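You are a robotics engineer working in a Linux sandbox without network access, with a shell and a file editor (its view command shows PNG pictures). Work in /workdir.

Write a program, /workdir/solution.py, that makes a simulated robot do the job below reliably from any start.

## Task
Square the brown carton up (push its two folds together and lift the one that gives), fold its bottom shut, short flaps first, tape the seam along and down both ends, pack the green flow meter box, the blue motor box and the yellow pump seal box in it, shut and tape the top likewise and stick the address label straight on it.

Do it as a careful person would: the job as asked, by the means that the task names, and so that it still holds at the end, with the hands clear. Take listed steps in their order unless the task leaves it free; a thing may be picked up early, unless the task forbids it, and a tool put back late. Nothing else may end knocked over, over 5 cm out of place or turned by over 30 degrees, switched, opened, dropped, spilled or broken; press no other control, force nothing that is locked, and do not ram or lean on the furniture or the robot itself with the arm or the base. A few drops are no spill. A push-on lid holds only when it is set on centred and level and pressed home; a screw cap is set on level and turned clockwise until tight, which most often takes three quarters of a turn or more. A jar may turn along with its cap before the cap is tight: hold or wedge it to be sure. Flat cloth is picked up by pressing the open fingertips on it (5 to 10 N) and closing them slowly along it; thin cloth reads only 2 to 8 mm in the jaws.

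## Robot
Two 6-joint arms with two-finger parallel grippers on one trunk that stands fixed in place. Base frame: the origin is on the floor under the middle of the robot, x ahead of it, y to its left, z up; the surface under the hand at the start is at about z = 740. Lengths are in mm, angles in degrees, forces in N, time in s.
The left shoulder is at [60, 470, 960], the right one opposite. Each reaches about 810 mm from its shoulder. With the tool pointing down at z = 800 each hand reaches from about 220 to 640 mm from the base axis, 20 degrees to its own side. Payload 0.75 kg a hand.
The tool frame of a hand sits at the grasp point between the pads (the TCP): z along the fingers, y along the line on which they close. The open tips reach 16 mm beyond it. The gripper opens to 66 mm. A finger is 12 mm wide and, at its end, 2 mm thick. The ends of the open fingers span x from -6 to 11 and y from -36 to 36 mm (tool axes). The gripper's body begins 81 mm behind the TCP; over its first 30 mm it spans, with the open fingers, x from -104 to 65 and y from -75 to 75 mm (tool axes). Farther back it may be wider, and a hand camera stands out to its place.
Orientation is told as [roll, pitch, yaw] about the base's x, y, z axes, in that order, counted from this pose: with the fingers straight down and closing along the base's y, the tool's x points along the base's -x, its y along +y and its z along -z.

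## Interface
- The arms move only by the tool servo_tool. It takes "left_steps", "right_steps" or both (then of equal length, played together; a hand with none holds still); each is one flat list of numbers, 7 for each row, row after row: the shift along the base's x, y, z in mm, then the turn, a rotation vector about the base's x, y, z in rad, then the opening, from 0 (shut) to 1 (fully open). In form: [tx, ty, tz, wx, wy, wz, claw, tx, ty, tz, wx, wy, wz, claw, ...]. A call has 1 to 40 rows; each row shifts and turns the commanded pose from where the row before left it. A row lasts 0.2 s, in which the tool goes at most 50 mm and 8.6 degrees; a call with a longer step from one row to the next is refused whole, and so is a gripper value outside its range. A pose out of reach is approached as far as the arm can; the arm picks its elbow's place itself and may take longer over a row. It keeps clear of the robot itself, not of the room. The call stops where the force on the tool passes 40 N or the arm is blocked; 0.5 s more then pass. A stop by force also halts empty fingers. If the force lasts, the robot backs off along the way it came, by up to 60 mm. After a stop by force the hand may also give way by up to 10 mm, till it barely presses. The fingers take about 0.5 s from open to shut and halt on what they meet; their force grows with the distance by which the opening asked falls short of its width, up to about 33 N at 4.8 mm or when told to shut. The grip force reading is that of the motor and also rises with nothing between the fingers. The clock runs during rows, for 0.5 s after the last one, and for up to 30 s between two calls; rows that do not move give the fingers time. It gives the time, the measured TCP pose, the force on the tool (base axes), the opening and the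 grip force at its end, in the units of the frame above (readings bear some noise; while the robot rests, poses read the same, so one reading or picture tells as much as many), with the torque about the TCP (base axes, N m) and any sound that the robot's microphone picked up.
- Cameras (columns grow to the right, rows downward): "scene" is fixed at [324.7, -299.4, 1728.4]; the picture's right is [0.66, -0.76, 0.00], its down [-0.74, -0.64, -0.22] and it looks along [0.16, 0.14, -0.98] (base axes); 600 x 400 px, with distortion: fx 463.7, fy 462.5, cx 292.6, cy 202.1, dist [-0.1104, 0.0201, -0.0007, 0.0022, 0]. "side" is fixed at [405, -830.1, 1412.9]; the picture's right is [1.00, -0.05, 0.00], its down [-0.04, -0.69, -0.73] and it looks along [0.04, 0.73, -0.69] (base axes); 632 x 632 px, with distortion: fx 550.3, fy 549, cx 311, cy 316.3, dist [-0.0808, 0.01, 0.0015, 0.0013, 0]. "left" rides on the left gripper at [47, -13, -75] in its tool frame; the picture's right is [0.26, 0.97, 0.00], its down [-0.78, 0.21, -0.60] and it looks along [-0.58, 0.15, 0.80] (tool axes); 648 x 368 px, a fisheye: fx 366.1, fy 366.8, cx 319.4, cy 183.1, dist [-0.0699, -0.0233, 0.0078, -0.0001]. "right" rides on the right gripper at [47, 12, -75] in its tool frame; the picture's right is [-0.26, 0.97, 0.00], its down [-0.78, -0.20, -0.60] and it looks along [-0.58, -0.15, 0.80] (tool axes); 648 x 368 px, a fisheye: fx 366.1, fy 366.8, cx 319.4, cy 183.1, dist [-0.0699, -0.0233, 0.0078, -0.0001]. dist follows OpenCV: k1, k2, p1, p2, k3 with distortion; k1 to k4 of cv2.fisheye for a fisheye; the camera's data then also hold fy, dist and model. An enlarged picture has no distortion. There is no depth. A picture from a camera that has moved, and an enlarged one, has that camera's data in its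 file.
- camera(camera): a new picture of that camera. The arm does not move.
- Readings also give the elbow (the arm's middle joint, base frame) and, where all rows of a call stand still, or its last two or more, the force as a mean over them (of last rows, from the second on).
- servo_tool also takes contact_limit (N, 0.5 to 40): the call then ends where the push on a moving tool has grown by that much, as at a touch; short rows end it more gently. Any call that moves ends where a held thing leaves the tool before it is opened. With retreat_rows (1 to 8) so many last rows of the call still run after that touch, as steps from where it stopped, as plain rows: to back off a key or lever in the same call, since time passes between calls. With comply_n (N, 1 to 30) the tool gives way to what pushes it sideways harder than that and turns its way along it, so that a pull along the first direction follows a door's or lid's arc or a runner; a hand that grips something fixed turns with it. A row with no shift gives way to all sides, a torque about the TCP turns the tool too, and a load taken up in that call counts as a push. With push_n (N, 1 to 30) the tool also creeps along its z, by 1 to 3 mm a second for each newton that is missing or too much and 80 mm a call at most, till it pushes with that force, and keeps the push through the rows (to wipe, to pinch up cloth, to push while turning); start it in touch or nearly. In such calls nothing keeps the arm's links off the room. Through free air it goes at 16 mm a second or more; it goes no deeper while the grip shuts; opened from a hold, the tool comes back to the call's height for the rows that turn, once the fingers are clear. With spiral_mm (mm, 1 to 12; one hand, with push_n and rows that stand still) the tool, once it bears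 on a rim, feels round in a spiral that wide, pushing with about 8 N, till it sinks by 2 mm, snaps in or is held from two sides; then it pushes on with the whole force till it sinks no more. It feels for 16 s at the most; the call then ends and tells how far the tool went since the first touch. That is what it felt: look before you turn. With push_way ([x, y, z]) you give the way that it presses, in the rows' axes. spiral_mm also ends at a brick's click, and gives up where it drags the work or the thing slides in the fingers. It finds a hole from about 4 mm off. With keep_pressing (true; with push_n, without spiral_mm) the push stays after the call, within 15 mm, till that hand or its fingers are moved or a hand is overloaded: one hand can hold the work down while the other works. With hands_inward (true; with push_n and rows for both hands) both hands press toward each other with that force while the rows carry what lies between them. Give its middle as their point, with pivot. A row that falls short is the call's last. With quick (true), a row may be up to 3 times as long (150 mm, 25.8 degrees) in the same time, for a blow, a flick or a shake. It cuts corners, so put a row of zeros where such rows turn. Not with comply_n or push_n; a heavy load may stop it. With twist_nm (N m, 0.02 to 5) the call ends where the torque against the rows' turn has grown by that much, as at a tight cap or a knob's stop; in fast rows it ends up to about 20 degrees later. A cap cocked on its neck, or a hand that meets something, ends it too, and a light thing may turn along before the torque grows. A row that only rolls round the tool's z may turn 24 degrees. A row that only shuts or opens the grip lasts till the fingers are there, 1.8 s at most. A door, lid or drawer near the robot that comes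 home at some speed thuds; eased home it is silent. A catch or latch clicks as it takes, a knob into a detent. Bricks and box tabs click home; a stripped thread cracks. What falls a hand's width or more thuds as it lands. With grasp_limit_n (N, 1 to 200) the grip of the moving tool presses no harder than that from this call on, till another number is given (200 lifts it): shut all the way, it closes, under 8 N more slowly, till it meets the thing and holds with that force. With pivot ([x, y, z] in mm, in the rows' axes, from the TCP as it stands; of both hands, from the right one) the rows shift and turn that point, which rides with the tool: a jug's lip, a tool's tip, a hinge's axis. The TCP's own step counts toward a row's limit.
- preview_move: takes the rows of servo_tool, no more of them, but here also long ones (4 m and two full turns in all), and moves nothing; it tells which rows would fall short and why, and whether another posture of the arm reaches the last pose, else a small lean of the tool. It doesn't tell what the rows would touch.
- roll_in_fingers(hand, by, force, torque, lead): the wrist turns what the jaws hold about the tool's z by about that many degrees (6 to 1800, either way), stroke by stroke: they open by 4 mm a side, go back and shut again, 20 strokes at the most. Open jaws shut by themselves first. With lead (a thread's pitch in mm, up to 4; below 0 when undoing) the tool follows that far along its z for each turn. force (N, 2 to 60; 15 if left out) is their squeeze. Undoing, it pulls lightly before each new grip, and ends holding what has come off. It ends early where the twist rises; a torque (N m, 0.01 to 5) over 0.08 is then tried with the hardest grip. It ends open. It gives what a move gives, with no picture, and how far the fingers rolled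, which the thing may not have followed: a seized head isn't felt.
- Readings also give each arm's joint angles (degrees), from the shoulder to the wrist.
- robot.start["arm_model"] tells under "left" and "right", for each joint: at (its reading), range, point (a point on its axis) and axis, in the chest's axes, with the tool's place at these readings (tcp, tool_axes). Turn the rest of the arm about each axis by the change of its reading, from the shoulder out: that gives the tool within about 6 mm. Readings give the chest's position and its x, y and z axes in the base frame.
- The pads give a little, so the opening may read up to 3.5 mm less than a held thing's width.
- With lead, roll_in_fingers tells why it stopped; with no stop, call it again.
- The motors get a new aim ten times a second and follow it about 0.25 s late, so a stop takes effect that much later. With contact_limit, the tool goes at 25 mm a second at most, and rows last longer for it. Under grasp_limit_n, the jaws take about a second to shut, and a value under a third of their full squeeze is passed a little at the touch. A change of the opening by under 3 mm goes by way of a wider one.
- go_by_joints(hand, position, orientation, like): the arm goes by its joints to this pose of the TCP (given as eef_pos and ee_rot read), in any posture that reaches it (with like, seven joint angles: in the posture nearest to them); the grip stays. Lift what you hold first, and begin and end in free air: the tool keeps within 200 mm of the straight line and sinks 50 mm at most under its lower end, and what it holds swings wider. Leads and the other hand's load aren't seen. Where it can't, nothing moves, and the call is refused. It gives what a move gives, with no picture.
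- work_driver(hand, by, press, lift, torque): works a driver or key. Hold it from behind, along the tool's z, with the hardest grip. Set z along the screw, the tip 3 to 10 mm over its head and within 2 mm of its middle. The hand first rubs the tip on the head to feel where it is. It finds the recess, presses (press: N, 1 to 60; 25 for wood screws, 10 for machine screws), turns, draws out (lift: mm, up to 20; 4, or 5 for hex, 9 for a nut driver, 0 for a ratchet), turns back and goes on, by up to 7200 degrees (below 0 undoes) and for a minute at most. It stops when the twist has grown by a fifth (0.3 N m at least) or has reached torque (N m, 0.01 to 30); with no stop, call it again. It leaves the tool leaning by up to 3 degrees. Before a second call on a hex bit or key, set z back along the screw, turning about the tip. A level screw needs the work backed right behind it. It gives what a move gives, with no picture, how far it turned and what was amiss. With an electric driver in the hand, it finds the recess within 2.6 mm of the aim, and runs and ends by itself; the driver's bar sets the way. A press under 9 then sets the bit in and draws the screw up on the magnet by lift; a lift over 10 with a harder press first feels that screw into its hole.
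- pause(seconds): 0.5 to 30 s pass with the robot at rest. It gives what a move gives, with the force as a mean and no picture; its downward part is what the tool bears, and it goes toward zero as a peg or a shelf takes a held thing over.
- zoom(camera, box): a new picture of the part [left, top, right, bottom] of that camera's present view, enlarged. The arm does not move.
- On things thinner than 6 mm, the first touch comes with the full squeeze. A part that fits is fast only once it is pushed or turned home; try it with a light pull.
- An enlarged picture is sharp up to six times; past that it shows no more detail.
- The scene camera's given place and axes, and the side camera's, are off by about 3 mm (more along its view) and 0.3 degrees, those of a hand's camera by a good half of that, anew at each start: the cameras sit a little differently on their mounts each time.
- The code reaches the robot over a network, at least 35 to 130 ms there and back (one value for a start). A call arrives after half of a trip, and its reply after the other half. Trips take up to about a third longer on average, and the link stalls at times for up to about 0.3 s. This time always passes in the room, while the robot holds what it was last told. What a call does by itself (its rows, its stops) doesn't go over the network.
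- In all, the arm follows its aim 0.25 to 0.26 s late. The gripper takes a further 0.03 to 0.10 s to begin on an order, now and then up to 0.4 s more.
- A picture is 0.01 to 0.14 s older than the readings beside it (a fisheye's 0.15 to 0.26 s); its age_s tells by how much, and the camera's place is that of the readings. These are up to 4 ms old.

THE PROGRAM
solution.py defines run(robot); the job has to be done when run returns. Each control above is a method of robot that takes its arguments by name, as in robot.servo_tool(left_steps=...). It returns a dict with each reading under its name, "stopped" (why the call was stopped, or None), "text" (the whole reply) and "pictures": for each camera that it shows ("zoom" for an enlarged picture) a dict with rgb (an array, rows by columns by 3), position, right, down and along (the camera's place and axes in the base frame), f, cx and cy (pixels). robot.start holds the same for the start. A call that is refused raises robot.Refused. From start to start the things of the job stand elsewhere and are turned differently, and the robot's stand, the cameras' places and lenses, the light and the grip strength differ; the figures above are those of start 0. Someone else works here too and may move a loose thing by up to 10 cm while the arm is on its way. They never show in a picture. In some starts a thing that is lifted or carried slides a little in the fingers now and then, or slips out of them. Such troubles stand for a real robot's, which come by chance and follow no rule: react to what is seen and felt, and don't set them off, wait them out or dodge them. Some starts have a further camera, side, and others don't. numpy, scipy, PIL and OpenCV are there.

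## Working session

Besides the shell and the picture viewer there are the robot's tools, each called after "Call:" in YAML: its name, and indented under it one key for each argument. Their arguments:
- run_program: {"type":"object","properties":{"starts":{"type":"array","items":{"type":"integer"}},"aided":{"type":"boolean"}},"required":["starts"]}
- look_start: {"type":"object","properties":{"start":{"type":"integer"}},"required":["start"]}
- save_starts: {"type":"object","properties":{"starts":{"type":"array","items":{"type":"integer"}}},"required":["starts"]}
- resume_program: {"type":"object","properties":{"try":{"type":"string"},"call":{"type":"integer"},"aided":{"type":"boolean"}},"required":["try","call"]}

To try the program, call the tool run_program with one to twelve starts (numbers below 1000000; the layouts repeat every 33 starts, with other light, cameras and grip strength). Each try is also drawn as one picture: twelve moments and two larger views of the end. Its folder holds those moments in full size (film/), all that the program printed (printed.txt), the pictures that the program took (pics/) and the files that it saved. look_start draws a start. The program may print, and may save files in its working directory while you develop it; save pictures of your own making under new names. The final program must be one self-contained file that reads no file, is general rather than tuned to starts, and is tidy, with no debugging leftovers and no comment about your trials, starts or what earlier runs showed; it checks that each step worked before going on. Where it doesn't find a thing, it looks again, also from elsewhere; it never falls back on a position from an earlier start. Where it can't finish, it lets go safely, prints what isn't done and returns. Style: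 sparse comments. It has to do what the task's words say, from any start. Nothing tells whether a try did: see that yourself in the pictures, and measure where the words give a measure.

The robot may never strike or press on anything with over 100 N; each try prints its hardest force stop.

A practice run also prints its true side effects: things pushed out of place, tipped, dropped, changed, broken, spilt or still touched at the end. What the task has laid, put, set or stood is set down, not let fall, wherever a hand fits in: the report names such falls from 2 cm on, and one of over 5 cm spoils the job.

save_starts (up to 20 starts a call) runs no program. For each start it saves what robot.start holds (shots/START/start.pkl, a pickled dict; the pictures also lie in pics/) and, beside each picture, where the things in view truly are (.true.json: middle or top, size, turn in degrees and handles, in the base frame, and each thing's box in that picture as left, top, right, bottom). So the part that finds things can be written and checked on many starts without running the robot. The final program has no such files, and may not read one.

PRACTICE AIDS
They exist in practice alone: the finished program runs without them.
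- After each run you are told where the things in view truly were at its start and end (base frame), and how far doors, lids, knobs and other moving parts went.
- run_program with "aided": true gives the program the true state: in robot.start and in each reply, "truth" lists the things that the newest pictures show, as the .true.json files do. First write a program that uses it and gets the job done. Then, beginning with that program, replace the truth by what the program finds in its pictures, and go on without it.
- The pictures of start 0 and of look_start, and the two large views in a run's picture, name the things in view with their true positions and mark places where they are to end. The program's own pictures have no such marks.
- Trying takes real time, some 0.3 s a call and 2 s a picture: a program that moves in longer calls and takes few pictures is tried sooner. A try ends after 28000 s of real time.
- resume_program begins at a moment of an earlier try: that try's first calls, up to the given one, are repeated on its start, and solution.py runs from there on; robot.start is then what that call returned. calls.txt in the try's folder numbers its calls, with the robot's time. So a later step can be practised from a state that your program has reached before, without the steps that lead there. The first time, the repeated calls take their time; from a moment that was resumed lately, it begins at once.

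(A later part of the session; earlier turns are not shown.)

Call:
run_program:
  starts: [3,11,5]
  aided: true

```text
start 3: the program ran to its end; ended at 426 s after 279 calls; force stops 0; side effects: pk carton is still touched; pk carton back is still touched; picture: runs/073_start3/film.png
truly, at the start (base frame, mm): brown carton middle [455.0, -151.0, 742.0], turned -90.0 degrees; green flow meter box middle [321.0, 191.0, 759.0], turned 165.0 degrees; brown carton inside top [410.0, -151.0, 823.0], turned -90.0 degrees; blue motor box middle [414.0, 177.0, 760.0], turned 81.0 degrees; yellow pump seal box middle [555.0, 5.0, 754.0], turned -178.0 degrees; address label middle [518.0, 160.0, 815.0], turned -90.0 degrees; brown carton back wall middle [455.0, -311.0, 751.0], turned to 178.0 degrees (shut 90.0, open 0.0); brown carton back top flap middle [546.0, -311.0, 751.0], turned to 0.0 degrees (shut 90.0, open 0.0); brown carton back bottom flap middle [363.0, -311.0, 751.0], turned to 0.0 degrees (shut 90.0, open 0.0); brown carton right bottom flap middle [367.0, -336.0, 745.0], turned to -0.0 degrees (shut 90.0, open 0.0); brown carton left wall middle [455.0, -126.0, 748.0], turned to 2.0 degrees (shut 90.0, open 0.0); brown carton front top flap middle [546.0, -151.0, 742.0], turned to 0.0 degrees (shut 90.0, open 0.0); brown carton front bottom flap middle [363.0, -151.0, 742.0], turned to 0.0 degrees (shut 90.0, open 0.0); brown carton left top flap middle [542.0, -126.0, 748.0], turned to 0.0 degrees (shut 90.0, open 0.0); brown carton left bottom flap middle [367.0, -126.0, 748.0], turned to 0.0 degrees (shut 90.0, open 0.0); label feeder middle [551.0, 160.0, 777.0], turned -90.0 degrees
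truly, at the end (base frame, mm): brown carton middle [442.0, -49.0, 871.0], turned 150.0 degrees; green flow meter box middle [321.0, 191.0, 759.0], turned 165.0 degrees; brown carton inside top [401.0, -119.0, 918.0], turned 150.0 degrees; blue motor box middle [414.0, 177.0, 760.0], turned 81.0 degrees; yellow pump seal box middle [450.0, 281.0, 754.0], turned -116.0 degrees; address label middle [518.0, 160.0, 815.0], turned -90.0 degrees; brown carton back wall middle [359.0, -190.0, 875.0], turned to 89.9 degrees (shut 90.0, open 0.0); brown carton front top flap middle [441.0, -51.0, 780.0], turned to 0.7 degrees (shut 90.0, open 0.0); brown carton back top flap middle [359.0, -191.0, 783.0], turned to 1.2 degrees (shut 90.0, open 0.0); brown carton front bottom flap middle [422.0, -83.0, 923.0], turned to 90.3 degrees (shut 90.0, open 0.0); brown carton back bottom flap middle [380.0, -154.0, 925.0], turned to 90.2 degrees (shut 90.0, open 0.0); brown carton right bottom flap middle [344.0, -85.0, 920.0], turned to 90.0 degrees (shut 90.0, open 0.0); brown carton left bottom flap middle [458.0, -153.0, 920.0], turned to 90.0 degrees (shut 90.0, open 0.0); brown carton right wall middle [308.0, -66.0, 873.0], turned to 90.1 degrees (shut 90.0, open 0.0); brown carton left wall middle [493.0, -174.0, 873.0], turned to 90.1 degrees (shut 90.0, open 0.0); brown carton right top flap middle [308.0, -67.0, 786.0], turned to -0.0 degrees (shut 90.0, open 0.0)
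truly, parts that move: brown carton back wall turns from 90 (shut) to 0 (open) degrees: 178 at the start, 45 to 178 on the way, 89.9 at the end; brown carton back top flap turns from 90 (shut) to 0 (open) degrees: 0 at the start, 0 to 3.2 on the way, 1.2 at the end; brown carton back bottom flap turns from 90 (shut) to 0 (open) degrees: 0 at the start, -3.3 to 90.3 on the way, 90.2 at the end; brown carton right bottom flap turns from 90 (shut) to 0 (open) degrees: -0 at the start, -0 to 140.4 on the way, 90 at the end; brown carton left wall turns from 90 (shut) to 0 (open) degrees: 2 at the start, 2 to 135 on the way, 90.1 at the end; brown carton front top flap turns from 90 (shut) to 0 (open) degrees: 0 at the start, -2 to 0.8 on the way, 0.7 at the end; brown carton front bottom flap turns from 90 (shut) to 0 (open) degrees: 0 at the start, -0.7 to 90.3 on the way, 90.3 at the end; brown carton left top flap turns from 90 (shut) to 0 (open) degrees: 0 at the start, 0 to 0 on the way, 0 at the end
flip Trouble('the arm stopped in row 6 (left hand): the arm was blocked (hand on something outside)') [1534, 369, 45]

start 11: the program ran to its end; ended at 147 s after 112 calls; force stops 1, the hardest at 40 N; side effects: none; picture: runs/073_start11/film.png
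truly, at the start (base frame, mm): brown carton middle [390.0, -139.0, 742.0], turned -92.0 degrees; green flow meter box middle [351.0, 129.0, 759.0], turned -3.0 degrees; brown carton inside top [346.0, -138.0, 823.0], turned -92.0 degrees; blue motor box middle [428.0, 18.0, 760.0], turned 27.0 degrees; yellow pump seal box middle [437.0, 229.0, 754.0], turned 64.0 degrees; address label middle [561.0, 178.0, 815.0], turned -115.0 degrees; brown carton left bottom flap middle [304.0, -112.0, 748.0], turned to 0.0 degrees (shut 90.0, open 0.0); brown carton front bottom flap middle [299.0, -137.0, 742.0], turned to 0.0 degrees (shut 90.0, open 0.0); brown carton left wall middle [391.0, -114.0, 748.0], turned to 2.0 degrees (shut 90.0, open 0.0); brown carton back bottom flap middle [295.0, -296.0, 751.0], turned to 0.0 degrees (shut 90.0, open 0.0); brown carton back wall middle [386.0, -299.0, 751.0], turned to 178.0 degrees (shut 90.0, open 0.0); brown carton left top flap middle [478.0, -116.0, 748.0], turned to 0.0 degrees (shut 90.0, open 0.0); brown carton front top flap middle [482.0, -142.0, 742.0], turned to 0.0 degrees (shut 90.0, open 0.0); label feeder middle [591.0, 165.0, 777.0], turned -115.0 degrees; brown carton back top flap middle [477.0, -301.0, 751.0], turned to 0.0 degrees (shut 90.0, open 0.0)
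truly, at the end (base frame, mm): brown carton middle [417.0, -144.0, 742.0], turned -90.0 degrees; green flow meter box middle [306.0, 155.0, 759.0], turned -132.0 degrees; brown carton inside top [372.0, -144.0, 823.0], turned -90.0 degrees; blue motor box middle [489.0, 68.0, 760.0], turned 51.0 degrees; yellow pump seal box middle [437.0, 229.0, 754.0], turned 64.0 degrees; address label middle [561.0, 178.0, 815.0], turned -115.0 degrees; brown carton left wall middle [417.0, -119.0, 748.0], turned to 2.0 degrees (shut 90.0, open 0.0); brown carton right wall middle [417.0, -329.0, 745.0], turned to 2.0 degrees (shut 90.0, open 0.0); brown carton right bottom flap middle [329.0, -329.0, 745.0], turned to 0.1 degrees (shut 90.0, open 0.0); brown carton left bottom flap middle [329.0, -119.0, 748.0], turned to 0.0 degrees (shut 90.0, open 0.0); brown carton back wall middle [417.0, -304.0, 751.0], turned to 178.0 degrees (shut 90.0, open 0.0); brown carton back bottom flap middle [325.0, -304.0, 751.0], turned to 0.0 degrees (shut 90.0, open 0.0); brown carton front bottom flap middle [325.0, -144.0, 742.0], turned to 0.0 degrees (shut 90.0, open 0.0); brown carton left top flap middle [504.0, -119.0, 748.0], turned to 0.0 degrees (shut 90.0, open 0.0); brown carton right top flap middle [504.0, -329.0, 745.0], turned to 0.0 degrees (shut 90.0, open 0.0); red tape gun middle [465.0, -555.0, 769.0], turned -8.0 degrees
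truly, parts that move: brown carton left bottom flap turns from 90 (shut) to 0 (open) degrees: 0 at the start, 0 to 0 on the way, 0 at the end; brown carton front bottom flap turns from 90 (shut) to 0 (open) degrees: 0 at the start, 0 to 0 on the way, 0 at the end; brown carton left wall turns from 90 (shut) to 0 (open) degrees: 2 at the start, 2 to 2 on the way, 2 at the end; brown carton back bottom flap turns from 90 (shut) to 0 (open) degrees: 0 at the start, 0 to 0 on the way, 0 at the end; brown carton back wall turns from 90 (shut) to 0 (open) degrees: 178 at the start, 178 to 178 on the way, 178 at the end; brown carton left top flap turns from 90 (shut) to 0 (open) degrees: 0 at the start, 0 to 0 on the way, 0 at the end; brown carton front top flap turns from 90 (shut) to 0 (open) degrees: 0 at the start, 0 to 0 on the way, 0 at the end; brown carton back top flap turns from 90 (shut) to 0 (open) degrees: 0 at the start, 0 to 0 on the way, 0 at the end
square Trouble('the arm stopped in row 3 (left hand): the force on the tool passed its limit at 40 N (the readings are from after the stop)') [1346, 1308, 372]

start 5: the program ran to its end; ended at 453 s after 282 calls; force stops 0; side effects: pk carton is still touched; pk carton back is still touched; picture: runs/073_start5/film.png
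truly, at the start (base frame, mm): brown carton middle [380.0, -180.0, 742.0], turned -90.0 degrees; green flow meter box middle [337.0, 102.0, 759.0], turned -162.0 degrees; brown carton inside top [335.0, -180.0, 823.0], turned -90.0 degrees; blue motor box middle [365.0, 189.0, 760.0], turned -115.0 degrees; yellow pump seal box middle [535.0, -29.0, 754.0], turned -147.0 degrees; address label middle [468.0, 110.0, 815.0], turned -90.0 degrees; brown carton back wall middle [380.0, -340.0, 751.0], turned to 178.0 degrees (shut 90.0, open 0.0); brown carton back top flap middle [471.0, -340.0, 751.0], turned to 0.0 degrees (shut 90.0, open 0.0); brown carton back bottom flap middle [289.0, -340.0, 751.0], turned to 0.0 degrees (shut 90.0, open 0.0); label feeder middle [501.0, 110.0, 777.0], turned -90.0 degrees; brown carton left wall middle [380.0, -155.0, 748.0], turned to 2.0 degrees (shut 90.0, open 0.0); brown carton front top flap middle [471.0, -180.0, 742.0], turned to 0.0 degrees (shut 90.0, open 0.0); brown carton left top flap middle [467.0, -155.0, 748.0], turned to 0.0 degrees (shut 90.0, open 0.0); brown carton front bottom flap middle [289.0, -180.0, 742.0], turned to 0.0 degrees (shut 90.0, open 0.0); brown carton left bottom flap middle [293.0, -155.0, 748.0], turned to 0.0 degrees (shut 90.0, open 0.0); red tape gun middle [399.0, -616.0, 769.0], turned 10.0 degrees
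truly, at the end (base frame, mm): brown carton middle [447.0, -52.0, 871.0], turned 148.0 degrees; green flow meter box middle [337.0, 102.0, 759.0], turned -162.0 degrees; brown carton inside top [404.0, -121.0, 918.0], turned 148.0 degrees; blue motor box middle [365.0, 189.0, 760.0], turned -115.0 degrees; yellow pump seal box middle [279.0, 239.0, 754.0], turned -107.0 degrees; address label middle [468.0, 110.0, 815.0], turned -90.0 degrees; brown carton back wall middle [361.0, -192.0, 875.0], turned to 89.8 degrees (shut 90.0, open 0.0); brown carton back top flap middle [361.0, -193.0, 784.0], turned to 1.0 degrees (shut 90.0, open 0.0); brown carton front top flap middle [445.0, -55.0, 780.0], turned to 1.0 degrees (shut 90.0, open 0.0); brown carton front bottom flap middle [426.0, -86.0, 923.0], turned to 90.3 degrees (shut 90.0, open 0.0); brown carton back bottom flap middle [383.0, -157.0, 925.0], turned to 90.1 degrees (shut 90.0, open 0.0); brown carton right bottom flap middle [348.0, -87.0, 920.0], turned to 90.0 degrees (shut 90.0, open 0.0); brown carton left bottom flap middle [461.0, -156.0, 920.0], turned to 90.0 degrees (shut 90.0, open 0.0); brown carton right wall middle [313.0, -66.0, 873.0], turned to 90.2 degrees (shut 90.0, open 0.0); brown carton left wall middle [495.0, -178.0, 873.0], turned to 90.2 degrees (shut 90.0, open 0.0); brown carton right top flap middle [312.0, -68.0, 786.0], turned to 0.0 degrees (shut 90.0, open 0.0)
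truly, parts that move: brown carton back wall turns from 90 (shut) to 0 (open) degrees: 178 at the start, 45 to 178 on the way, 89.8 at the end; brown carton back top flap turns from 90 (shut) to 0 (open) degrees: 0 at the start, -0.2 to 2.7 on the way, 1 at the end; brown carton back bottom flap turns from 90 (shut) to 0 (open) degrees: 0 at the start, -3.4 to 90.3 on the way, 90.1 at the end; brown carton left wall turns from 90 (shut) to 0 (open) degrees: 2 at the start, 2 to 135 on the way, 90.2 at the end; brown carton front top flap turns from 90 (shut) to 0 (open) degrees: 0 at the start, -1.2 to 2 on the way, 1 at the end; brown carton left top flap turns from 90 (shut) to 0 (open) degrees: 0 at the start, 0 to 0 on the way, 0 at the end; brown carton front bottom flap turns from 90 (shut) to 0 (open) degrees: 0 at the start, -1.3 to 90.3 on the way, 90.3 at the end; brown carton left bottom flap turns from 90 (shut) to 0 (open) degrees: 0 at the start, 0 to 141.1 on the way, 90 at the end
flip Trouble('the arm stopped in row 1 (left hand): the arm was blocked (hand on something outside)') [1536, 369, 45]
```

```bash
cd /workdir; W=210 ./rl 073 3 | sed -n '/MARK shut1/,$p' | grep -v '^ \|^Trace' | head -80
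```

```text
MARK shut1 206 t 310
#207 315s take_gun:1605 R 412 -595 854 e -1 0 -5 r0 w66 f3 | c 401 -121 871 y148 t90 bb=50 lb=88 lw=90 
#210 317s take_gun:1610 R 412 -596 814 e 0 1 3 r0 w66 f8 | c 401 -121 871 y148 t90 lw=90 
#211 318s take_gun:1611 R 412 -596 804 e 1 -1 -0 r0 w66 f7 | c 401 -121 871 y148 t90 lw=90 
#212 319s take_gun:1612 R 412 -596 764 e -0 1 2 r0 w66 f7 | c 401 -121 871 y148 t90 lw=90 
#213 320s take_gun:1613 R 412 -596 764 e 0 0 1 r1 w22 f6 | c 401 -121 871 y148 t90 lw=90 
#214 322s take_gun:1619 R 412 -596 789 e 0 1 3 r1 w22 f14 | c 401 -121 871 y148 t90 lw=90 
#215 323s take_gun:1620 R 412 -596 854 e 1 -1 1 r0 w22 f11 | c 401 -121 871 y148 t90 bb=50 lb=88 lw=90 
#217 333s tape:1660 R 526 -199 1140 e -0 4 -1 r0 w22 f17 | c 401 -121 871 y148 t90 bb=50 fb=51 lb=88 rb=88 G 151 9 37 13 -2 est 153 4 29 13 -0 
#220 338s tape:1663 L 352 -96 1017 e -1 1 -1 r0 w66 f15 | c 401 -121 871 y148 t90 bb=50 fb=51 lb=88 rb=88 G 149 8 37 13 -2 est 152 3 29 13 -0 
#225 340s tape:1665 L 352 -96 997 e 1 1 0 r1 w66 f6 | R 522 -201 1118 e -0 -1 -1 r0 w22 f16 | c 401 -121 871 y148 t90 bb=50 fb=51 lb=88 rb=88 G 153 -5 15 14 -0 est 151 -1 14 13 0 
#226 342s tape:1666 L 352 -96 942 e -3 -1 1 r1 w50 f19 F 0 0 -11 | c 399 -122 871 y148 t90 G 152 -4 15 13 -0 est 151 -1 14 13 -0 
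#231 343s tape:1668 R 512 -195 1051 e -1 -2 0 r0 w22 f14 | c 399 -122 871 y148 t90 G 141 -6 -51 13 0 est 138 -3 -52 13 0 
#232 344s tape:1671 R 496 -185 1051 e -0 0 -1 r3 w22 f18 F -3 2 0 | c 399 -122 871 y148 t90 bt=2 G 122 -0 -53 13 -1 est 112 1 -53 10 -0  heard: rip
#233 346s tape:1671 R 496 -185 1083 e -2 1 -2 r4 w22 f13 F -3 2 0 | c 399 -122 871 y148 t90 bt=2 G 121 -3 -22 14 -0 est 110 1 -22 10 -0  heard: rip
#234 347s tape:1671 R 496 -185 1103 e -2 3 -1 r4 w22 f9 F -3 2 0 | c 399 -122 871 y148 t90 bt=2 G 121 0 -1 14 -1 est 109 3 -1 10 -1  heard: rip
#235 348s tape:1671 R 490 -181 1112 e -5 5 -2 r3 w22 f9 F -3 2 -2 | c 399 -122 871 y148 t90 bt=2 G 113 -1 6 15 -0 est 101 3 6 11 -1 
#236 349s tape:1671 R 481 -175 1115 e -2 1 -7 r2 w22 f16 F -2 1 -4 | c 399 -122 871 y148 t90 bt=2 G 113 -5 5 17 0 est 101 -2 5 13 0 
#237 351s tape:1671 R 457 -160 1115 e -7 4 -1 r2 w22 f13 F -2 1 -4 | c 399 -122 871 y148 t90 bt=2 G 72 -3 10 15 -0 est 66 2 11 13 -1  heard: rip
#238 352s tape:1671 R 427 -142 1115 e -4 1 -1 r1 w22 f12 F -1 1 -5 | c 399 -122 871 y148 t90 bt=2 G 42 -7 10 15 1 est 39 -2 11 14 -0  heard: rip
#239 356s tape:1672 L 432 -72 955 e -4 -4 2 r0 w20 f20 | c 400 -122 871 y148 t90 G 43 -6 10 16 0 est 39 -2 11 14 -0 
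#240 357s tape:1674 L 432 -72 940 e 4 2 3 r1 w20 f22 F 0 0 -11 | c 400 -121 871 y148 t90 G 43 -7 10 16 0 est 39 -2 11 14 -0 
#241 360s tape:1678 R 360 -100 1109 e -8 3 1 r3 w22 f9 F -2 1 -4 | c 400 -120 871 y148 t90 G -11 -8 10 25 -0 est -15 0 11 24 -1  heard: rip, rip
#242 363s tape:1678 R 298 -61 1101 e -6 4 1 r3 w22 f6 F -2 1 -4 | c 400 -120 871 y148 t90 G -59 -5 11 33 -1 est -63 2 10 32 -1  heard: rip, rip
#243 365s tape:1678 R 246 -29 1093 e -13 5 -5 r3 w22 f10 F -2 1 -4 | c 400 -120 871 y148 t90 G -116 -11 3 37 -0 est -117 -2 3 37 -1  heard: rip
#244 366s tape:1678 R 226 -16 1090 e -11 3 -6 r3 w22 f13 F -2 1 -3 | c 400 -120 871 y148 t90 G -132 -12 1 39 -0 est -131 -3 1 39 -1 
#245 368s tape:1678 R 204 -2 1078 e -10 2 -1 r2 w22 f14 F -2 1 -1 | c 400 -120 871 y148 t90 G -140 -10 1 44 -0 est -142 -2 2 45 -1 
#246 370s tape:1678 R 189 7 1054 e -5 -1 -2 r0 w22 f4 F -1 1 -1 | c 400 -120 871 y148 t90 G -138 -11 -11 50 -0 est -140 -3 -12 50 -0 
#247 371s tape:1678 R 188 7 1038 e -0 -2 1 r1 w22 f2 F 0 0 -1 | c 400 -120 871 y148 t90 G -129 -10 -19 53 0 est -130 -2 -20 53 -0 
#248 372s tape:1678 R 198 1 1036 e -1 -1 -0 r2 w22 f17 F 3 -2 -1 | c 400 -120 871 y148 t90 G -121 -9 -26 51 1 est -116 -2 -20 54 1  heard: rip
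#249 373s tape:1678 R 198 1 1022 e 0 -2 2 r3 w22 f5 F 3 -2 -1 | c 400 -120 871 y148 t90 G -121 -9 -39 50 1 est -113 -3 -31 54 1 
#250 374s tape:1678 R 198 1 1006 e 1 -3 4 r3 w22 f5 F 3 -2 -1 | c 400 -120 871 y148 t90 G -120 -10 -54 50 1 est -113 -3 -45 54 1 
#251 375s tape:1681 R 192 5 1034 e -1 -0 2 r2 w22 f11 | c 400 -120 871 y148 t90 G -152 -7 -43 42 -0 est -142 -0 -35 47 0 
#252 376s tape:1681 R 175 16 1040 e -0 -2 4 r1 w22 f14 | c 400 -120 871 y148 t90 G -172 -7 -35 41 -0 est -162 -1 -27 46 -0 
#253 378s tape:1681 R 158 26 1047 e -0 -2 4 r1 w22 f15 | c 400 -120 871 y148 t90 G -192 -5 -27 42 -1 est -182 -1 -20 46 -0 
#254 379s tape:1681 R 141 37 1054 e 0 -1 5 r2 w22 f16 | c 400 -120 871 y148 t90 G -211 -5 -19 42 -1 est -201 0 -12 46 -0  heard: snap
#255 381s tape:1686 L 485 13 1000 e 5 4 -2 r1 w20 f6 | c 400 -120 871 y148 t90 G -211 -5 -19 42 -1 est -201 1 -12 46 -0 
#256 383s tape:1687 R 223 -14 1184 e 1 -2 1 r1 w22 f8 | c 400 -120 871 y148 t90 G -156 -8 87 27 -0 est -144 -0 93 31 -0 
#257 388s tape:1689 L 318 590 1044 e -4 -2 -0 r0 w20 f8 | c 400 -120 871 y148 t90 G -157 -5 89 27 -1 est -146 0 94 31 -1 
#259 400s return_gun:1641 R 419 -593 838 e -3 1 -0 r1 w22 f1 | c 400 -120 871 y148 t90 bb=90 lb=90 lw=90 
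#263 402s return_gun:1644 R 407 -595 789 e 3 -0 1 r1 w22 f6 | c 400 -120 871 y148 t90 lw=90 
#264 402s return_gun:1644 R 407 -595 789 e -2 1 0 r0 w22 f13 | c 400 -120 871 y148 t90 lw=90 
#265 404s return_gun:1645 R 407 -595 764 e -1 -1 1 r1 w22 f18 F 0 0 -5 | c 400 -120 871 y148 t90 lw=90 
#266 406s release:1067 R 407 -595 764 e -1 -2 1 r1 w66 f4 F 0 0 -5 | c 400 -120 871 y148 t90 lw=90 
#267 408s return_gun:1648 R 407 -595 854 e -2 -0 1 r0 w66 f7 | c 400 -120 871 y148 t90 bb=90 lb=90 lw=90 
#268 413s tape:1691 R 318 -590 1044 e -1 -1 -0 r1 w66 f3 | c 400 -120 871 y148 t90 
MARK tape1 269 t 414
#270 415s turn_over:1529 L 318 590 1044 e 2 1 -3 r1 w20 f9 | R 318 -590 1044 e 0 1 -4 r1 w66 f7 | c 400 -120 871 y148 t90 
#273 420s turn_over:1532 L 474 12 899 e -2 -5 4 r1 w0 f13 | R 316 -264 895 e -3 -0 -2 r2 w66 f2 | c 400 -120 871 y148 t90 bb=90 fb=90 lb=90 lw=90 rb=90 
#274 422s turn_over:1533 L 450 -27 859 e 2 2 1 r0 w0 f14 | R 340 -224 855 e 1 1 3 r1 w66 f6 | c 400 -120 871 y148 t90 bb=90 fb=90 lb=90 lw=90 rb=90 
#275 422s turn_over:1533 L 450 -27 859 e 3 0 1 r1 w0 f4 | R 340 -224 855 e -2 -1 -1 r1 w66 f3 | c 400 -120 871 y148 t90 bb=90 fb=90 lb=90 lw=90 rb=90 
#276 423s turn_over:1533 R 340 -224 855 e 2 -1 1 r0 w66 f7 | c 400 -120 871 y148 t90 bb=90 fb=90 lb=90 lw=90 rb=90 
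#277 426s turn_over:1534 L 443 -39 859 e 0 2 1 r1 w0 f9 F -8 -13 0 | R 347 -213 855 e 2 -0 5 r1 w66 f3 F 8 13 0 | c 400 -120 873 y150 t89 bb=90 fb=90 lb=90 lw=90 rb=90 STOP stopped in row 6 (left hand): the arm
main.Trouble: the arm stopped in row 6 (left hand): the arm was blocked (hand on something outside)
```

View /workdir/runs/073_start3/film.png

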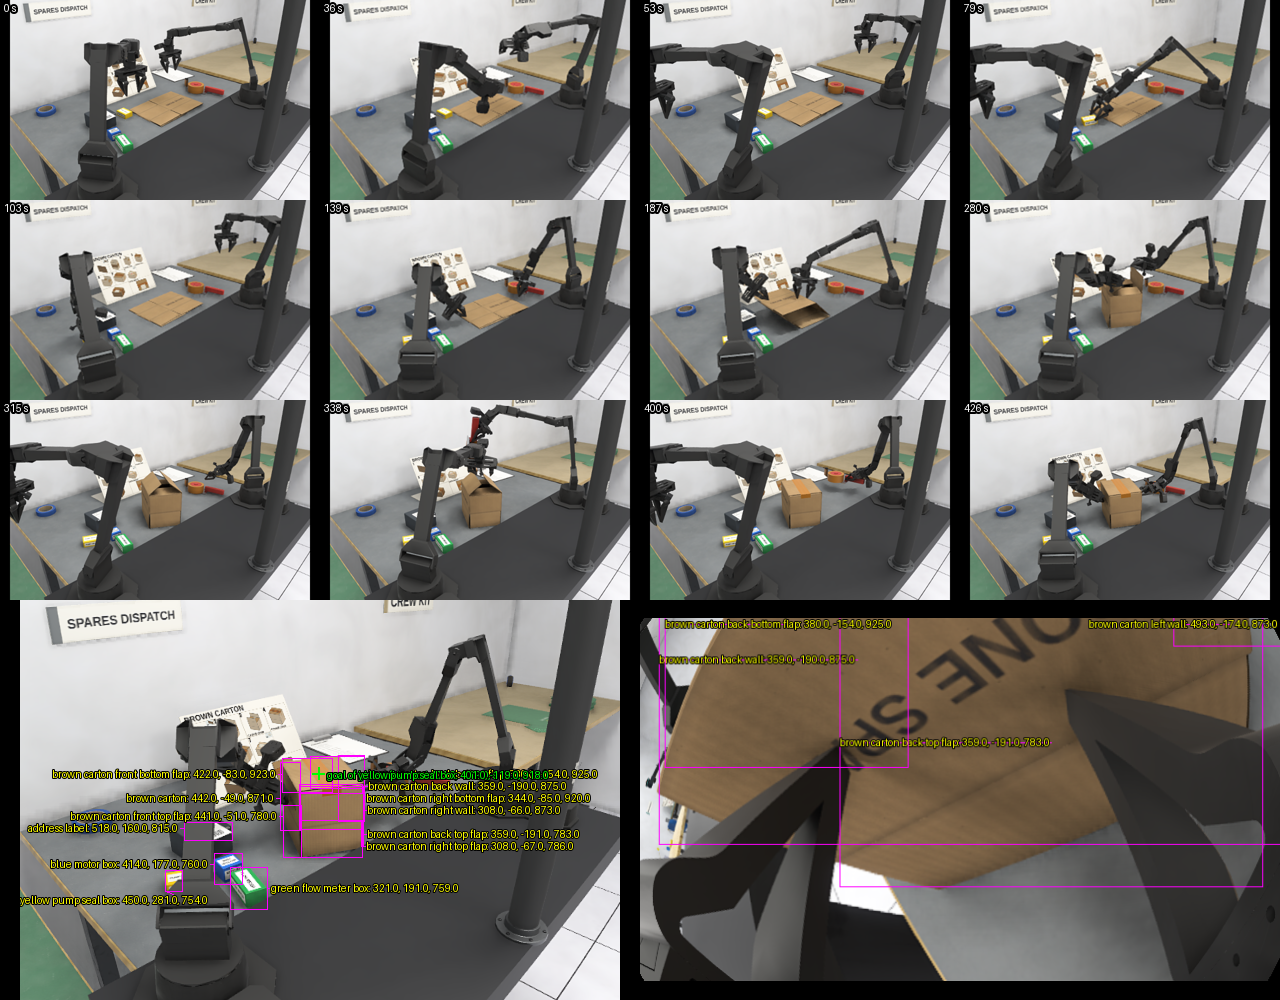

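```bash
cd /workdir; W=400 ./rl 073 5 | sed -n '/MARK shut1/,$p' | grep -v '^ \|^Trace' | cut -c1-200 | awk 'NR>8' | head -60; W=600 ./rl 073 '*' STOP | cut -c130-; grep -n "def flip\|def squeeze" -A32 ex.py | head -90
```

```text
#222 359s tape:1660 R 528 -203 1140 e -1 1 -1 r0 w22 f18 | c 402 -128 871 y148 t90 bb=51 fb=51 lb=88 rb=88 G 153 -12 31 12 3 est 154 1 29 13 -0 
#225 365s tape:1663 L 355 -99 1017 e -2 0 1 r0 w66 f15 | c 402 -128 871 y148 t90 bb=51 fb=51 lb=88 rb=88 G 153 -10 32 12 3 est 154 1 30 13 -0 
#230 366s tape:1665 L 355 -99 997 e -1 -0 0 r0 w66 f4 | R 522 -198 1124 e 1 -1 -1 r0 w22 f15 | c 402 -128 871 y148 t90 bb=51 fb=51 lb=88 rb=88 G 149 -2 14 12 0 est 151 -0 14 13 -0 
#231 368s tape:1666 L 355 -99 942 e 2 4 0 r1 w49 f20 F 0 0 -11 | c 402 -125 871 y148 t90 G 152 -3 14 13 -0 est 150 0 13 13 -0 
#236 370s tape:1668 R 511 -192 1058 e -1 -0 -1 r0 w22 f15 | c 402 -126 871 y148 t90 G 137 -3 -52 13 -0 est 137 0 -53 13 -0 
#237 371s tape:1671 R 496 -182 1058 e 1 -3 1 r4 w22 f19 F -3 2 0 | c 402 -126 871 y148 t90 G 122 -1 -51 13 -2 est 114 -0 -52 10 -1  heard: rip
#238 373s tape:1671 R 496 -182 1090 e -0 -1 -0 r4 w22 f13 F -3 2 0 | c 402 -126 871 y148 t90 G 120 2 -20 13 -2 est 110 0 -21 10 -0  heard: rip
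#239 374s tape:1671 R 496 -182 1110 e -6 6 6 r5 w22 f8 F -3 2 0 | c 402 -126 871 y148 t90 G 112 7 6 13 -3 est 101 5 6 9 -1  heard: rip
#240 375s tape:1671 R 490 -178 1118 e -7 7 1 r4 w22 f8 F -3 2 -2 | c 402 -126 871 y148 t90 G 107 6 11 14 -3 est 96 5 10 10 -1 
#241 376s tape:1671 R 481 -172 1121 e -7 7 -1 r3 w22 f14 F -2 1 -4 | c 402 -126 871 y148 t90 G 98 5 10 15 -2 est 89 3 10 12 -0 
#242 378s tape:1671 R 457 -157 1121 e -7 5 -1 r3 w22 f13 F -2 1 -4 | c 402 -126 871 y148 t90 G 72 3 11 15 -2 est 63 0 10 12 -0 
#243 379s tape:1671 R 427 -138 1121 e -4 1 -1 r2 w22 f12 F -1 1 -5 | c 402 -126 871 y148 t90 G 46 -0 11 17 -2 est 36 -2 10 14 0 
#244 383s tape:1672 L 434 -75 955 e 1 -1 1 r0 w20 f19 | c 402 -125 871 y148 t90 G 44 -1 11 16 -2 est 35 -2 10 14 0  heard: snap, rip
#245 385s tape:1674 L 434 -75 940 e 1 2 2 r1 w20 f22 F 0 0 -11 | c 402 -125 871 y148 t90 G 45 -0 11 16 -2 est 35 -3 10 14 0 
#246 388s tape:1678 R 359 -96 1115 e -8 4 0 r4 w22 f9 F -2 1 -4 | c 402 -125 871 y148 t90 G -13 1 10 25 -2 est -20 1 9 23 -1  heard: rip, rip
#247 390s tape:1678 R 297 -57 1106 e -8 5 0 r3 w22 f10 F -2 1 -4 | c 402 -124 871 y148 t90 G -58 1 12 34 -2 est -68 1 8 31 -1  heard: rip, rip
#248 393s tape:1678 R 244 -24 1097 e -12 5 -2 r4 w22 f9 F -2 1 -4 | c 402 -124 871 y148 t90 G -111 2 6 38 -3 est -118 0 4 36 -1  heard: rip
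#249 394s tape:1678 R 225 -11 1093 e -11 3 -6 r4 w22 f13 F -2 1 -3 | c 402 -124 871 y148 t90 G -127 -0 2 40 -2 est -133 -3 1 39 -1 
#250 396s tape:1678 R 202 3 1080 e -9 3 0 r2 w22 f14 F -2 1 -1 | c 402 -124 871 y148 t90 G -138 1 3 45 -2 est -142 0 3 44 -1 
#251 398s tape:1678 R 187 12 1056 e -4 0 1 r1 w22 f3 F -1 1 -1 | c 402 -124 871 y148 t90 G -138 -1 -10 50 -1 est -142 -1 -10 49 -0 
#252 399s tape:1678 R 186 13 1040 e -0 -1 2 r1 w22 f2 F 0 0 -1 | c 402 -124 871 y148 t90 G -127 -0 -17 53 -1 est -131 -1 -19 52 -0 
#253 400s tape:1678 R 196 7 1038 e -5 0 2 r2 w22 f18 F 3 -2 -1 | c 402 -124 871 y148 t90 G -120 2 -21 53 -1 est -121 -1 -18 54 1  heard: rip
#254 401s tape:1678 R 196 7 1024 e -3 -1 4 r3 w22 f8 F 3 -2 -1 | c 402 -124 871 y148 t90 G -121 1 -36 51 -0 est -117 -1 -29 54 1 
#255 402s tape:1678 R 196 7 1008 e -2 -1 4 r3 w22 f6 F 3 -2 -1 | c 402 -124 871 y148 t90 G -121 -1 -52 51 -0 est -117 -1 -45 54 1  heard: rip
#256 404s tape:1681 R 190 11 1036 e 0 0 3 r2 w22 f10 | c 402 -124 871 y148 t90 G -148 3 -39 43 -2 est -142 2 -34 46 -0 
#257 405s tape:1681 R 173 21 1043 e 0 -0 5 r1 w22 f14 | c 402 -124 871 y148 t90 G -166 3 -31 44 -2 est -162 1 -26 46 -0 
#258 406s tape:1681 R 156 32 1050 e 1 -1 4 r1 w22 f14 | c 402 -124 871 y148 t90 G -187 3 -26 43 -2 est -181 1 -20 46 -0 
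#259 407s tape:1681 R 139 43 1056 e 1 -1 5 r1 w22 f16 | c 402 -124 871 y148 t90 G -206 3 -17 44 -2 est -201 1 -12 46 -0  heard: snap
#260 409s tape:1686 L 487 9 1000 e 6 5 -4 r1 w20 f5 | c 402 -124 871 y148 t90 G -207 3 -18 43 -2 est -202 1 -12 46 -0 
#261 412s tape:1687 R 222 -9 1188 e 2 0 4 r1 w22 f9 | c 402 -124 871 y148 t90 G -151 4 92 29 -2 est -146 2 95 31 -0 
#262 416s tape:1689 L 318 590 1044 e -4 -3 3 r0 w20 f8 | c 402 -124 871 y148 t90 G -152 6 93 28 -3 est -146 3 96 31 -0 
#264 429s return_gun:1641 R 362 -643 833 e -2 -2 0 r1 w22 f2 | C 445 -55 871 y148 
#268 431s return_gun:1644 R 358 -639 789 e -0 2 1 r0 w22 f1 | C 445 -55 871 y148 
#269 432s return_gun:1645 R 358 -639 764 e -2 -1 -1 r1 w22 f22 F 0 0 -5 | C 445 -55 871 y148 
#270 434s release:1067 R 358 -639 764 e -2 -1 -1 r1 w66 f2 F 0 0 -5 | C 445 -55 871 y148 
#271 436s return_gun:1648 R 358 -639 854 e -1 -3 -1 r1 w66 f6 | c 402 -124 871 y148 t90 
#272 441s tape:1691 R 318 -590 1044 e -2 2 0 r0 w66 f6 | c 402 -124 871 y148 t90 
MARK tape1 273 t 442
#274 444s turn_over:1529 L 318 590 1044 e 1 2 -3 r1 w20 f7 | R 318 -590 1044 e 2 1 -3 r0 w66 f8 | c 402 -124 871 y148 t90 
#277 449s turn_over:1532 L 481 11 899 e -4 -4 4 r1 w0 f15 | R 318 -262 895 e -2 -2 0 r1 w66 f3 | c 402 -124 871 y148 t90 bb=90 fb=90 lb=90 lw=90 rb=90 
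#278 450s turn_over:1533 L 456 -28 859 e 2 2 -0 r0 w0 f13 | R 343 -224 855 e 0 1 1 r0 w66 f7 | c 402 -124 871 y148 t90 bb=90 fb=90 lb=90 lw=90 rb=90 
#279 452s turn_over:1534 L 449 -40 859 e -0 1 2 r1 w0 f20 F -8 -13 0 | R 350 -212 855 e 3 -0 6 r1 w66 f23 F 8 13 0 | c 404 -123 874 y149 t88 bb=90 fb=90 lb=90 lw=90 rb=90 
#280 453s turn_over:1536 L 449 -40 884 e -0 1 -24 r1 w0 f1 F -8 -13 0 | R 350 -212 880 e 3 0 -19 r1 w66 f1 F 8 13 0 | c 404 -122 874 y149 t88 bb=90 fb=90 lb=90 lw=90 rb=90 STOP stopped in row 1 (left 
main.Trouble: the arm stopped in row 1 (left hand): the arm was blocked (hand on something outside)

e force on the tool passed its limit at 40 N (the readings are from after the stop); the commanded pose is now the mea

y150 t89 bb=90 fb=90 lb=90 lw=90 rb=90 STOP stopped in row 6 (left hand): the arm was blocked (hand on something outside); the commanded pose is now the measured one

874 y149 t88 bb=90 fb=90 lb=90 lw=90 rb=90 STOP stopped in row 1 (left hand): the arm was blocked (hand on something outside); the commanded pose is now the measured one
140:def flipway(c,u,phi,F,zg,gap=0,tilt=25):
141-    v=np.cross(Z,u); Q=rot(v,-phi); R=Q@frame(v,u); R=rot(Q@u,-tilt*np.cos(np.radians(phi)))@R
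142-    L=down(head(-v)+30,50); m=c+Z*zg
143-    return {'left':push('left',m+v*(83.5+4+gap)-16*L[:,2],L,-v*F,0.),'right':push('right',m-v*(83.5+2+gap)-16*R[:,2],R,v*F,1.)}
144:def flipway(c,u,phi,F,zg,gap=0,tilt=25):
145-    v=np.cross(Z,u); Q=rot(v,25-phi); R=Q@frame(v,u); R=rot(Q@u,-tilt*np.cos(np.radians(phi)))@R
146-    L=down(head(-v)+30,50); m=c+Z*zg
147-    return {'left':push('left',m+v*(83.5+4+gap)-16*L[:,2],L,-v*F,0.),'right':push('right',m-v*(83.5+2+gap)-16*R[:,2],R,v*F,1.)}
148-def splay(c,u,th,Fh,Fv,up=0,inn=0):
149-    out={}
150-    for h,s,hd,tl in (('left',1,42,42),('right',-1,-10,22)):
151-        v=np.cross(Z,u)*s; a=np.radians(th); R=down(head(-v)+hd,tl+th*.2)
152-        pt=c+v*(80-inn+81.5*np.sin(a))+Z*(50.5+81.5*np.cos(a)+up)
153-        tip=pt+R[:,2]*20-v*13
154-        out[h]=push(h,tip-16*R[:,2],R,v*Fh-Z*Fv,0.)
155-    return out
156-def lean(h,p,R,far=592):
157-    p=A(p,float); d=(p-SH[h])*[1,1,0]; k=np.cross(d,Z)
158-    for a in range(0,70,2):
159-        Q=rot(k,a)@R
160-        if np.linalg.norm(p-L3*Q[:,2]-SH[h])<far: break
161-    return p,Q
162-def reach(b,h,p,R,g=None,n=2,**k):
163-    b.go(h,p,R,g,**k)
164-    for i in range(n):
165-        e=p-b.pose(h)[0]
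166-        if np.linalg.norm(e)<2: break
167-        b.by(h,e,v=60)
168-    return b.cmd[h][0]-p
169-def flat(tip,hd,tilt,s=1):
170-    d=rot(Z,hd)@rot(Y,tilt)@X; R=frame(d,Z*s); return A(tip,float)-16*d,R
```

```bash
cd /workdir; W=200 ./rl 073 11 | sed -n '/MARK room/,$p' | grep -v '^ \|^Trace'; cat src/g_flat.py
```

```text
MARK room 101 t 136
#102 141s pop:1289 L 395 -18 789 e -1 -2 4 r1 w0 f11 | R 393 -434 792 e -4 3 -1 r0 w0 f5 | c 417 -224 746 y-90 t0 lw=2 
#105 142s pop:1294 L 395 -21 766 e 1 0 2 r0 w0 f12 | R 393 -431 767 e 2 -1 1 r0 w0 f8 | c 417 -224 746 y-90 t0 lw=2 
#106 143s pop:1294 R 393 -431 767 e 0 -1 0 r0 w0 f2 | c 417 -224 746 y-90 t0 lw=2 
#107 144s pop:1295 L 395 -21 754 e -2 4 0 r0 w0 f15 F 0 0 -4 | R 393 -431 757 e -2 0 2 r0 w0 f16 F 0 0 -4 | c 417 -224 746 y-90 t0 lw=2 
#108 145s pop:1299 R 393 -430 764 e -2 1 3 r0 w0 f9 | c 417 -224 746 y-90 t0 lw=2 
#109 146s pop:1299 R 393 -430 764 e 0 0 -0 r0 w0 f8 | c 417 -224 746 y-90 t0 lw=2 
#110 147s pop:1308 L 395 -36 754 e 2 13 0 r1 w0 f4 F -0 -5 -5 | c 417 -224 746 y-90 t0 lw=2 STOP stopped in row 3 (left hand): the force on the tool passed its limit at 40 N (the readings are from aft
main.Trouble: the arm stopped in row 3 (left hand): the force on the tool passed its limit at 40 N (the readings are from after the stop)

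# ---------------------------------------------------------------- squaring the carton up

MIDDLE = Pose((SHORT, 0, 0))     # of the flat carton, from the middle of the wall that it lies on
NEARER = -25                     # where along the folds the fingers touch
SEAM = -30                       # the seam's heading while the carton is worked on


def lying_block(base, angle=0, margin=0, height=None):
    run, rise = 2 * SHORT * cos(angle), 2 * SHORT * sin(angle) + 2 * CARD
    return Block(base @ Pose((run / 2, 0, rise / 2)),
                 (2 * (LONG + CARD + margin) + abs(run), 2 * (LONG_HINGE + FLAP + margin), height or rise))


def left_fold(base, gap=0, up=0, force=NONE):
    """The edge of the shut fingertips against the lower layer."""
    return tips(base(-LONG - 1.5 - gap, NEARER, 1.3 + up), down(base.yaw, 40, 90), 0, force)


def right_fold(base, angle, gap=0, up=0, force=NONE):
    """The corner of the shut fingertips between the layers."""
    point = base(LONG + 2 * SHORT * cos(angle) + 5.4 + gap, NEARER, 2 * SHORT * sin(angle) + 0.9 + up)
    return tips(point, down(base.yaw + 180, 26), 0, force)


def cradle(base, angle, gap=0, up=0, push=0, press=0):
    """One open finger lies on the upper wall, the other hooks behind the rising fold."""
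    height = 2 * SHORT * sin(angle) - 11
    along = 2 * SHORT * cos(angle) - 4
    if angle > 60:
        along = max(along, ((height - CARD) * cos(angle) + CARD) / sin(angle))
    R = down(base.yaw + 180, 16, -90)
    return tips(base(LONG + along + gap, NEARER, height + up) + R[:, 1] * JAW / 2, R, JAW, -base.u * push - Z * press)


def flap_pinch(pose, angle, out=0, pitch=6):
    """At the bottom flap of the lying carton's upper wall."""
    hinge = pose(SHORT * cos(angle), SHORT * sin(angle) + CARD / 2, LONG_HINGE + 45 + out)
    return Pose(hinge, turn(pose.u, -pitch) @ pose.R @ down(180))


class Opener(Packer):
    def see_lying(self, *angles, arms=()):
        guesses = [(*self.base.p[:2], self.base.yaw, angle) for angle in angles]

        def finder(views):
            found = best_fit(views, lying_model, guesses, (20, 20, 6, 12 if max(angles) > FLAT else 0.5))
            if found.share > 0.6 and found.length > 350:
                return found.x
            return find_flat(views) if min(angles) <= FLAT else None

        x, y, yaw, self.angle = self.search(finder, self.base.p, "the carton")
        self.base = level(x, y, TABLE, yaw)
        self.things["carton"] = lying_block(self.base, self.angle)

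    def fixtures(self):
        return self.obstacles("carton", *BOXES)

    def flat_room(self, base):
        block = lying_block(base, height=150)
        return min(block.gap(thing.points()) for thing in self.fixtures()[2:])

    def unease(self, base):
        """How badly the flat carton lies for being opened."""
        blocks = self.fixtures()
        gaps = [self.flat_room(base), self.fits(self.left, left_fold(base, -14).pose, blocks, 0),
                self.fits(self.left, left_fold(base, 14).pose, blocks, 0),
                self.fits(self.right, right_fold(base, FLAT, 12).pose, blocks, 0),
                self.fits(self.right, cradle(base, 16, 25).pose, blocks),
                self.fits(self.right, flap_pinch(lying(base, 90), 90), blocks, 0)]
        away = norm((base.p[:2] - (420, -150)) * (1, 0.5)) + 3 * abs(base.yaw + 90)
        return away + 10 * sum(max(0, 14 - gap) for gap in gaps)

    def work_block(self, work=None):
        return Block((work or self.work) @ Pose((0, 0, 92)), (2 * LONG + 15, 2 * SHORT + 90, 184))

    def work_zone(self, work):
        return Block(work @ Pose((15, 5, 0)), (330, 260, 300))

    def crowding(self, work):
        """How badly the standing carton would be placed here."""
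        blocks, hands = self.fixtures(), squeeze(work + Z * TOP, 184, 2 * PIVOT, gap=25)
        gaps = [self.work_zone(work).gap(block.points()) + 14 for block in blocks[2:]]
        gaps += [self.fits(arm, hands[arm.hand].pose, blocks, hands[arm.hand].width) for arm in self.both]
        return norm(work.p[:2] - (400, -120)) + 5 * sum(max(0, 14 - gap) for gap in gaps)

    def choose_places(self):
        places = [level(x, y, TABLE, yaw) for x in range(390, 451, 15) for y in range(-210, 11, 15)
                  for yaw in (-100, -90, -80)]
        self.opening_place = min(places, key=self.unease)
        if self.unease(self.base) < self.unease(self.opening_place) + 35:
            self.opening_place = self.base
        self.work = min((level(x, y, TABLE, SEAM) for x in (385, 400, 415) for y in (-130, -120, -105)),
                        key=self.crowding)

    def drag_path(self):
        """Poses of the flat carton on its way to where it is opened: shifted, turned, shifted."""
        start, end = self.base @ MIDDLE, self.opening_place @ MIDDLE
        need = min(10, self.flat_room(self.base) - 1, self.flat_room(self.opening_place) - 1)
        paths = [[start, end]] + [[start, level(x, y, TABLE, start.yaw), level(x, y, TABLE, end.yaw), end]
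                                  for x in range(340, 461, 30) for y in range(-300, -89, 30)]

        def steps(path):
            poses = path[:1]
            for a, b in zip(path, path[1:]):
                n = int(max(norm(b.p - a.p) / 25, abs(wrap(b.yaw - a.yaw)) / 8)) + 1
                poses += [a.toward(b, t) for t in np.arange(1, n + 1) / n]
            return [pose @ MIDDLE.inverse() for pose in poses]

        def cost(path):
            length = sum(norm(b.p - a.p) for a, b in zip(path, path[1:]))
            return length + 20 * max(0, need - min(map(self.flat_room, steps(path))))

        return steps(min(paths, key=cost))

    def zones(self):
        place = self.opening_place
        return [lying_block(base, 0, 18, 300) for base in self.drag_path()] + [
            Block(place @ Pose((-LONG - 80, NEARER, 0)), (160, 100, 300)), self.work_zone(self.work),
            Block(place, (300, 310, 300))]

    def drag(self):
        """Two hands turn and shift the flat carton. Where the left does not reach it, the right shifts it alone."""
        def on(arm, spot, width):
            return self.pressing(arm, [base(*spot, 10) for base in path], width, "carton")

        was, path = self.base, self.drag_path()
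        ways = dict(left=max((on(self.left, (-75, v), 0) for v in (0, 50, -50, 100)), key=len),
                    right=on(self.right, (205, 0), 0))
        if min(map(len, ways.values())) < min(3, len(path)):
            shift = (self.opening_place @ MIDDLE).p - (was @ MIDDLE).p
            path = [was + shift * t for t in np.linspace(0, 1, 9)]
            path = list(itertools.takewhile(lambda base: self.flat_room(base) > min(5, self.flat_room(was) - 1), path))
            ways = dict(right=on(self.right, (SHORT, 0), JAW))
        count = min(map(len, ways.values()))
        if count < 2:
            raise Trouble("no hand can shift the flat carton")
        self.travel(**{hand: Aim(way[0].pose + Z * 40, way[0].width) for hand, way in ways.items()})
        self.see_lying(FLAT)
        if norm(self.base.p - was.p) < 15:
            self.slide({hand: way[:count] for hand, way in ways.items()}, 7)
            self.base = path[count - 1]

    def line_up(self):
        for _ in range(6):
            self.choose_places()
            self.clear_space(self.zones())
            if self.opening_place is self.base:
                return
            self.drag()
            self.see_lying(FLAT)
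            self.rest()
        if self.unease(self.base) > 250:
            raise Trouble("the flat carton does not come to where it can be opened")

    def pop(self, rise, force):
        """Pushes the two folds together and lifts the right one. False if the carton does not open."""
        left, right = self.both
        for _ in range(3):
            was = self.base
            self.travel(left_fold(was, 12, 35), right_fold(was, FLAT, 10, 30))
            self.see_lying(FLAT)
            if norm(self.base.p - was.p) < 15:
                break
        base = self.base
        self.glide(left_fold(base, 9, 12), right_fold(base, FLAT, 7, 5), within=2.5)
        self.move(left_fold(base, 9, 0, -Z * 4), right_fold(base, 0, 7, 1.7, -Z * 4), speed=40)
        rise += right.pose.p[2] - right.goal.p[2]
        aim = right_fold(base, FLAT, 6, rise)
        for _ in range(5):
            self.fly(right, aim, speed=40)
            if abs(right.pose.p[2] - aim.pose.p[2]) < 1:
                break
        base = base + base.u * (6 + (right.pose.p - aim.pose.p) @ base.u)

        def both(angle, push):
            line = unit(right_fold(base, angle).pose.p - left_fold(base).pose.p)
            return dict(left=left_fold(base, 0, 0, line * push - Z * 5), right=right_fold(base, angle, 0, rise, -line * push))

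        self.go(left, both(FLAT, 5)["left"], speed=30)
        self.move(**series([both(FLAT, 6), both(FLAT + 1, 10), both(FLAT + 2, force)]), speed=30)
        span = norm(right.tip - left.tip)
        self.move(**series([both(angle, force) for angle in (7, 12, 20, 30)]), speed=50)
        gives = norm(right.tip - left.tip) < span - 6
        self.move(**series([both(*step) for step in ((42, 10), (55, 8), (42, 5), (30, 3)) * gives + ((20, 2),)]), speed=80)
        self.move(left_fold(base, 0, 0, -Z * 4), [right_fold(base, 12, 8), right_fold(base, 12, 22, 8)], speed=80)
        self.fly(right, right_fold(base, 14, 22, 75))
        self.base = base
        self.see_lying(FLAT, 18)
        return self.angle > 9

    def overbend(self):
        """Leans the walls over as far as they go and holds them there, so that they spring back to square."""
        base, angle = self.base, self.angle
        steps = [a for a in (40, 60, 75, 88) if a > angle + 8]
        self.send(self.right, cradle(base, angle, 14, 50))
        if angle < 70:
            self.go(self.left, left_fold(base, 0, 0, base.u * 2 - Z * 5))
        self.fly(self.right, cradle(base, angle, 14, 8), within=3)
        self.go(self.right, [cradle(base, angle, 10), cradle(base, angle, 0, 0, 2, 2)], speed=50)
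        for a in steps:
            self.go(self.right, cradle(base, a, 0, 0, 3, np.interp(a, (40, 88), (2, 9))), speed=60)
        if angle < 70:
            away = left_fold(base, 40, 60)
            self.fly(self.left, [away, Aim(away.pose - base.u * 80 + Z * 100)])
        for a in (100, 115, 128, 136):
            self.go(self.right, cradle(base, a, 0, 0, 4, 12), speed=50)
        self.wait(12)
        self.go(self.right, [cradle(base, a, 0, 0, 0, f) for a, f in ((120, 8), (105, 6), (92, 3))], speed=70)
        self.fly(self.right, [cradle(base, 84, 4), cradle(base, 84, 10, 60)], speed=70)
        self.angle = 86
        self.things["carton"] = lying_block(base, self.angle)
        self.rest()
        self.see_lying(86, 60, 20)

    def square_up(self):
        for rise, force in ((0, 15), (-1.5, 19), (1.5, 19), (0, 21)):
            if self.angle > 9 or self.pop(rise, force):
                break
            self.glide(left_fold(self.base, 20, 60))
        else:
            raise Trouble("the flat carton does not open")
        for _ in range(3):
            self.overbend()
            if self.angle > 83:
                return
        if self.angle < 78:
            raise Trouble("the carton does not stay square")

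    def stand_up(self):
        """Takes the lying carton by a bottom flap and stands it on its open top flaps."""
        arm, start = self.right, lying(self.base, self.angle)
        pinch = flap_pinch(start, self.angle)
        self.send(arm, Aim(flap_pinch(start, self.angle, 62, 18) + Z * 6, 40))
        self.fly(arm, Aim(flap_pinch(start, self.angle, 58, 16)), within=3)
        self.go(arm, Aim(pinch), speed=80)
        if not 0.5 < self.grip(arm, 0) < 7:
            raise Trouble("the right hand missed the carton's flap")
        grasp = start.inverse() @ flap_pinch(start, self.angle, 0, 0)
        end = self.work @ level(0, 0, LONG_HINGE + FLAP, 180)
        corners, swing = carton().reshape(-1, 3), wrap(end.yaw - start.yaw + 90) - 90
        aims = []
        for pitch, share in ((0, 0), (15, 0.02), (30, 0.06), (50, 0.14), (70, 0.24), (90, 0.4), (90, 0.7), (90, 1)):
            R = turn(Z, swing * share) @ self.base.R @ turn(X, 90 - pitch)
            x, y, _ = start.p + (end.p - start.p) * min(1, share * 1.5)
            aims.append(Aim(Pose((x, y, TABLE + 28 - (corners @ R[2]).min()), R) @ grasp))
        self.fly(arm, aims, speed=110)
        self.go(arm, Aim(end @ grasp, None, -Z * 2), speed=50)
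        self.grip(arm, 30)
        self.fly(arm, [Aim(end @ grasp + Z * 5), Aim(end @ grasp + Z * 85)], speed=100)
        self.stand(self.work + Z * (LONG_HINGE + FLAP), (0, 0, 0, 0))
```

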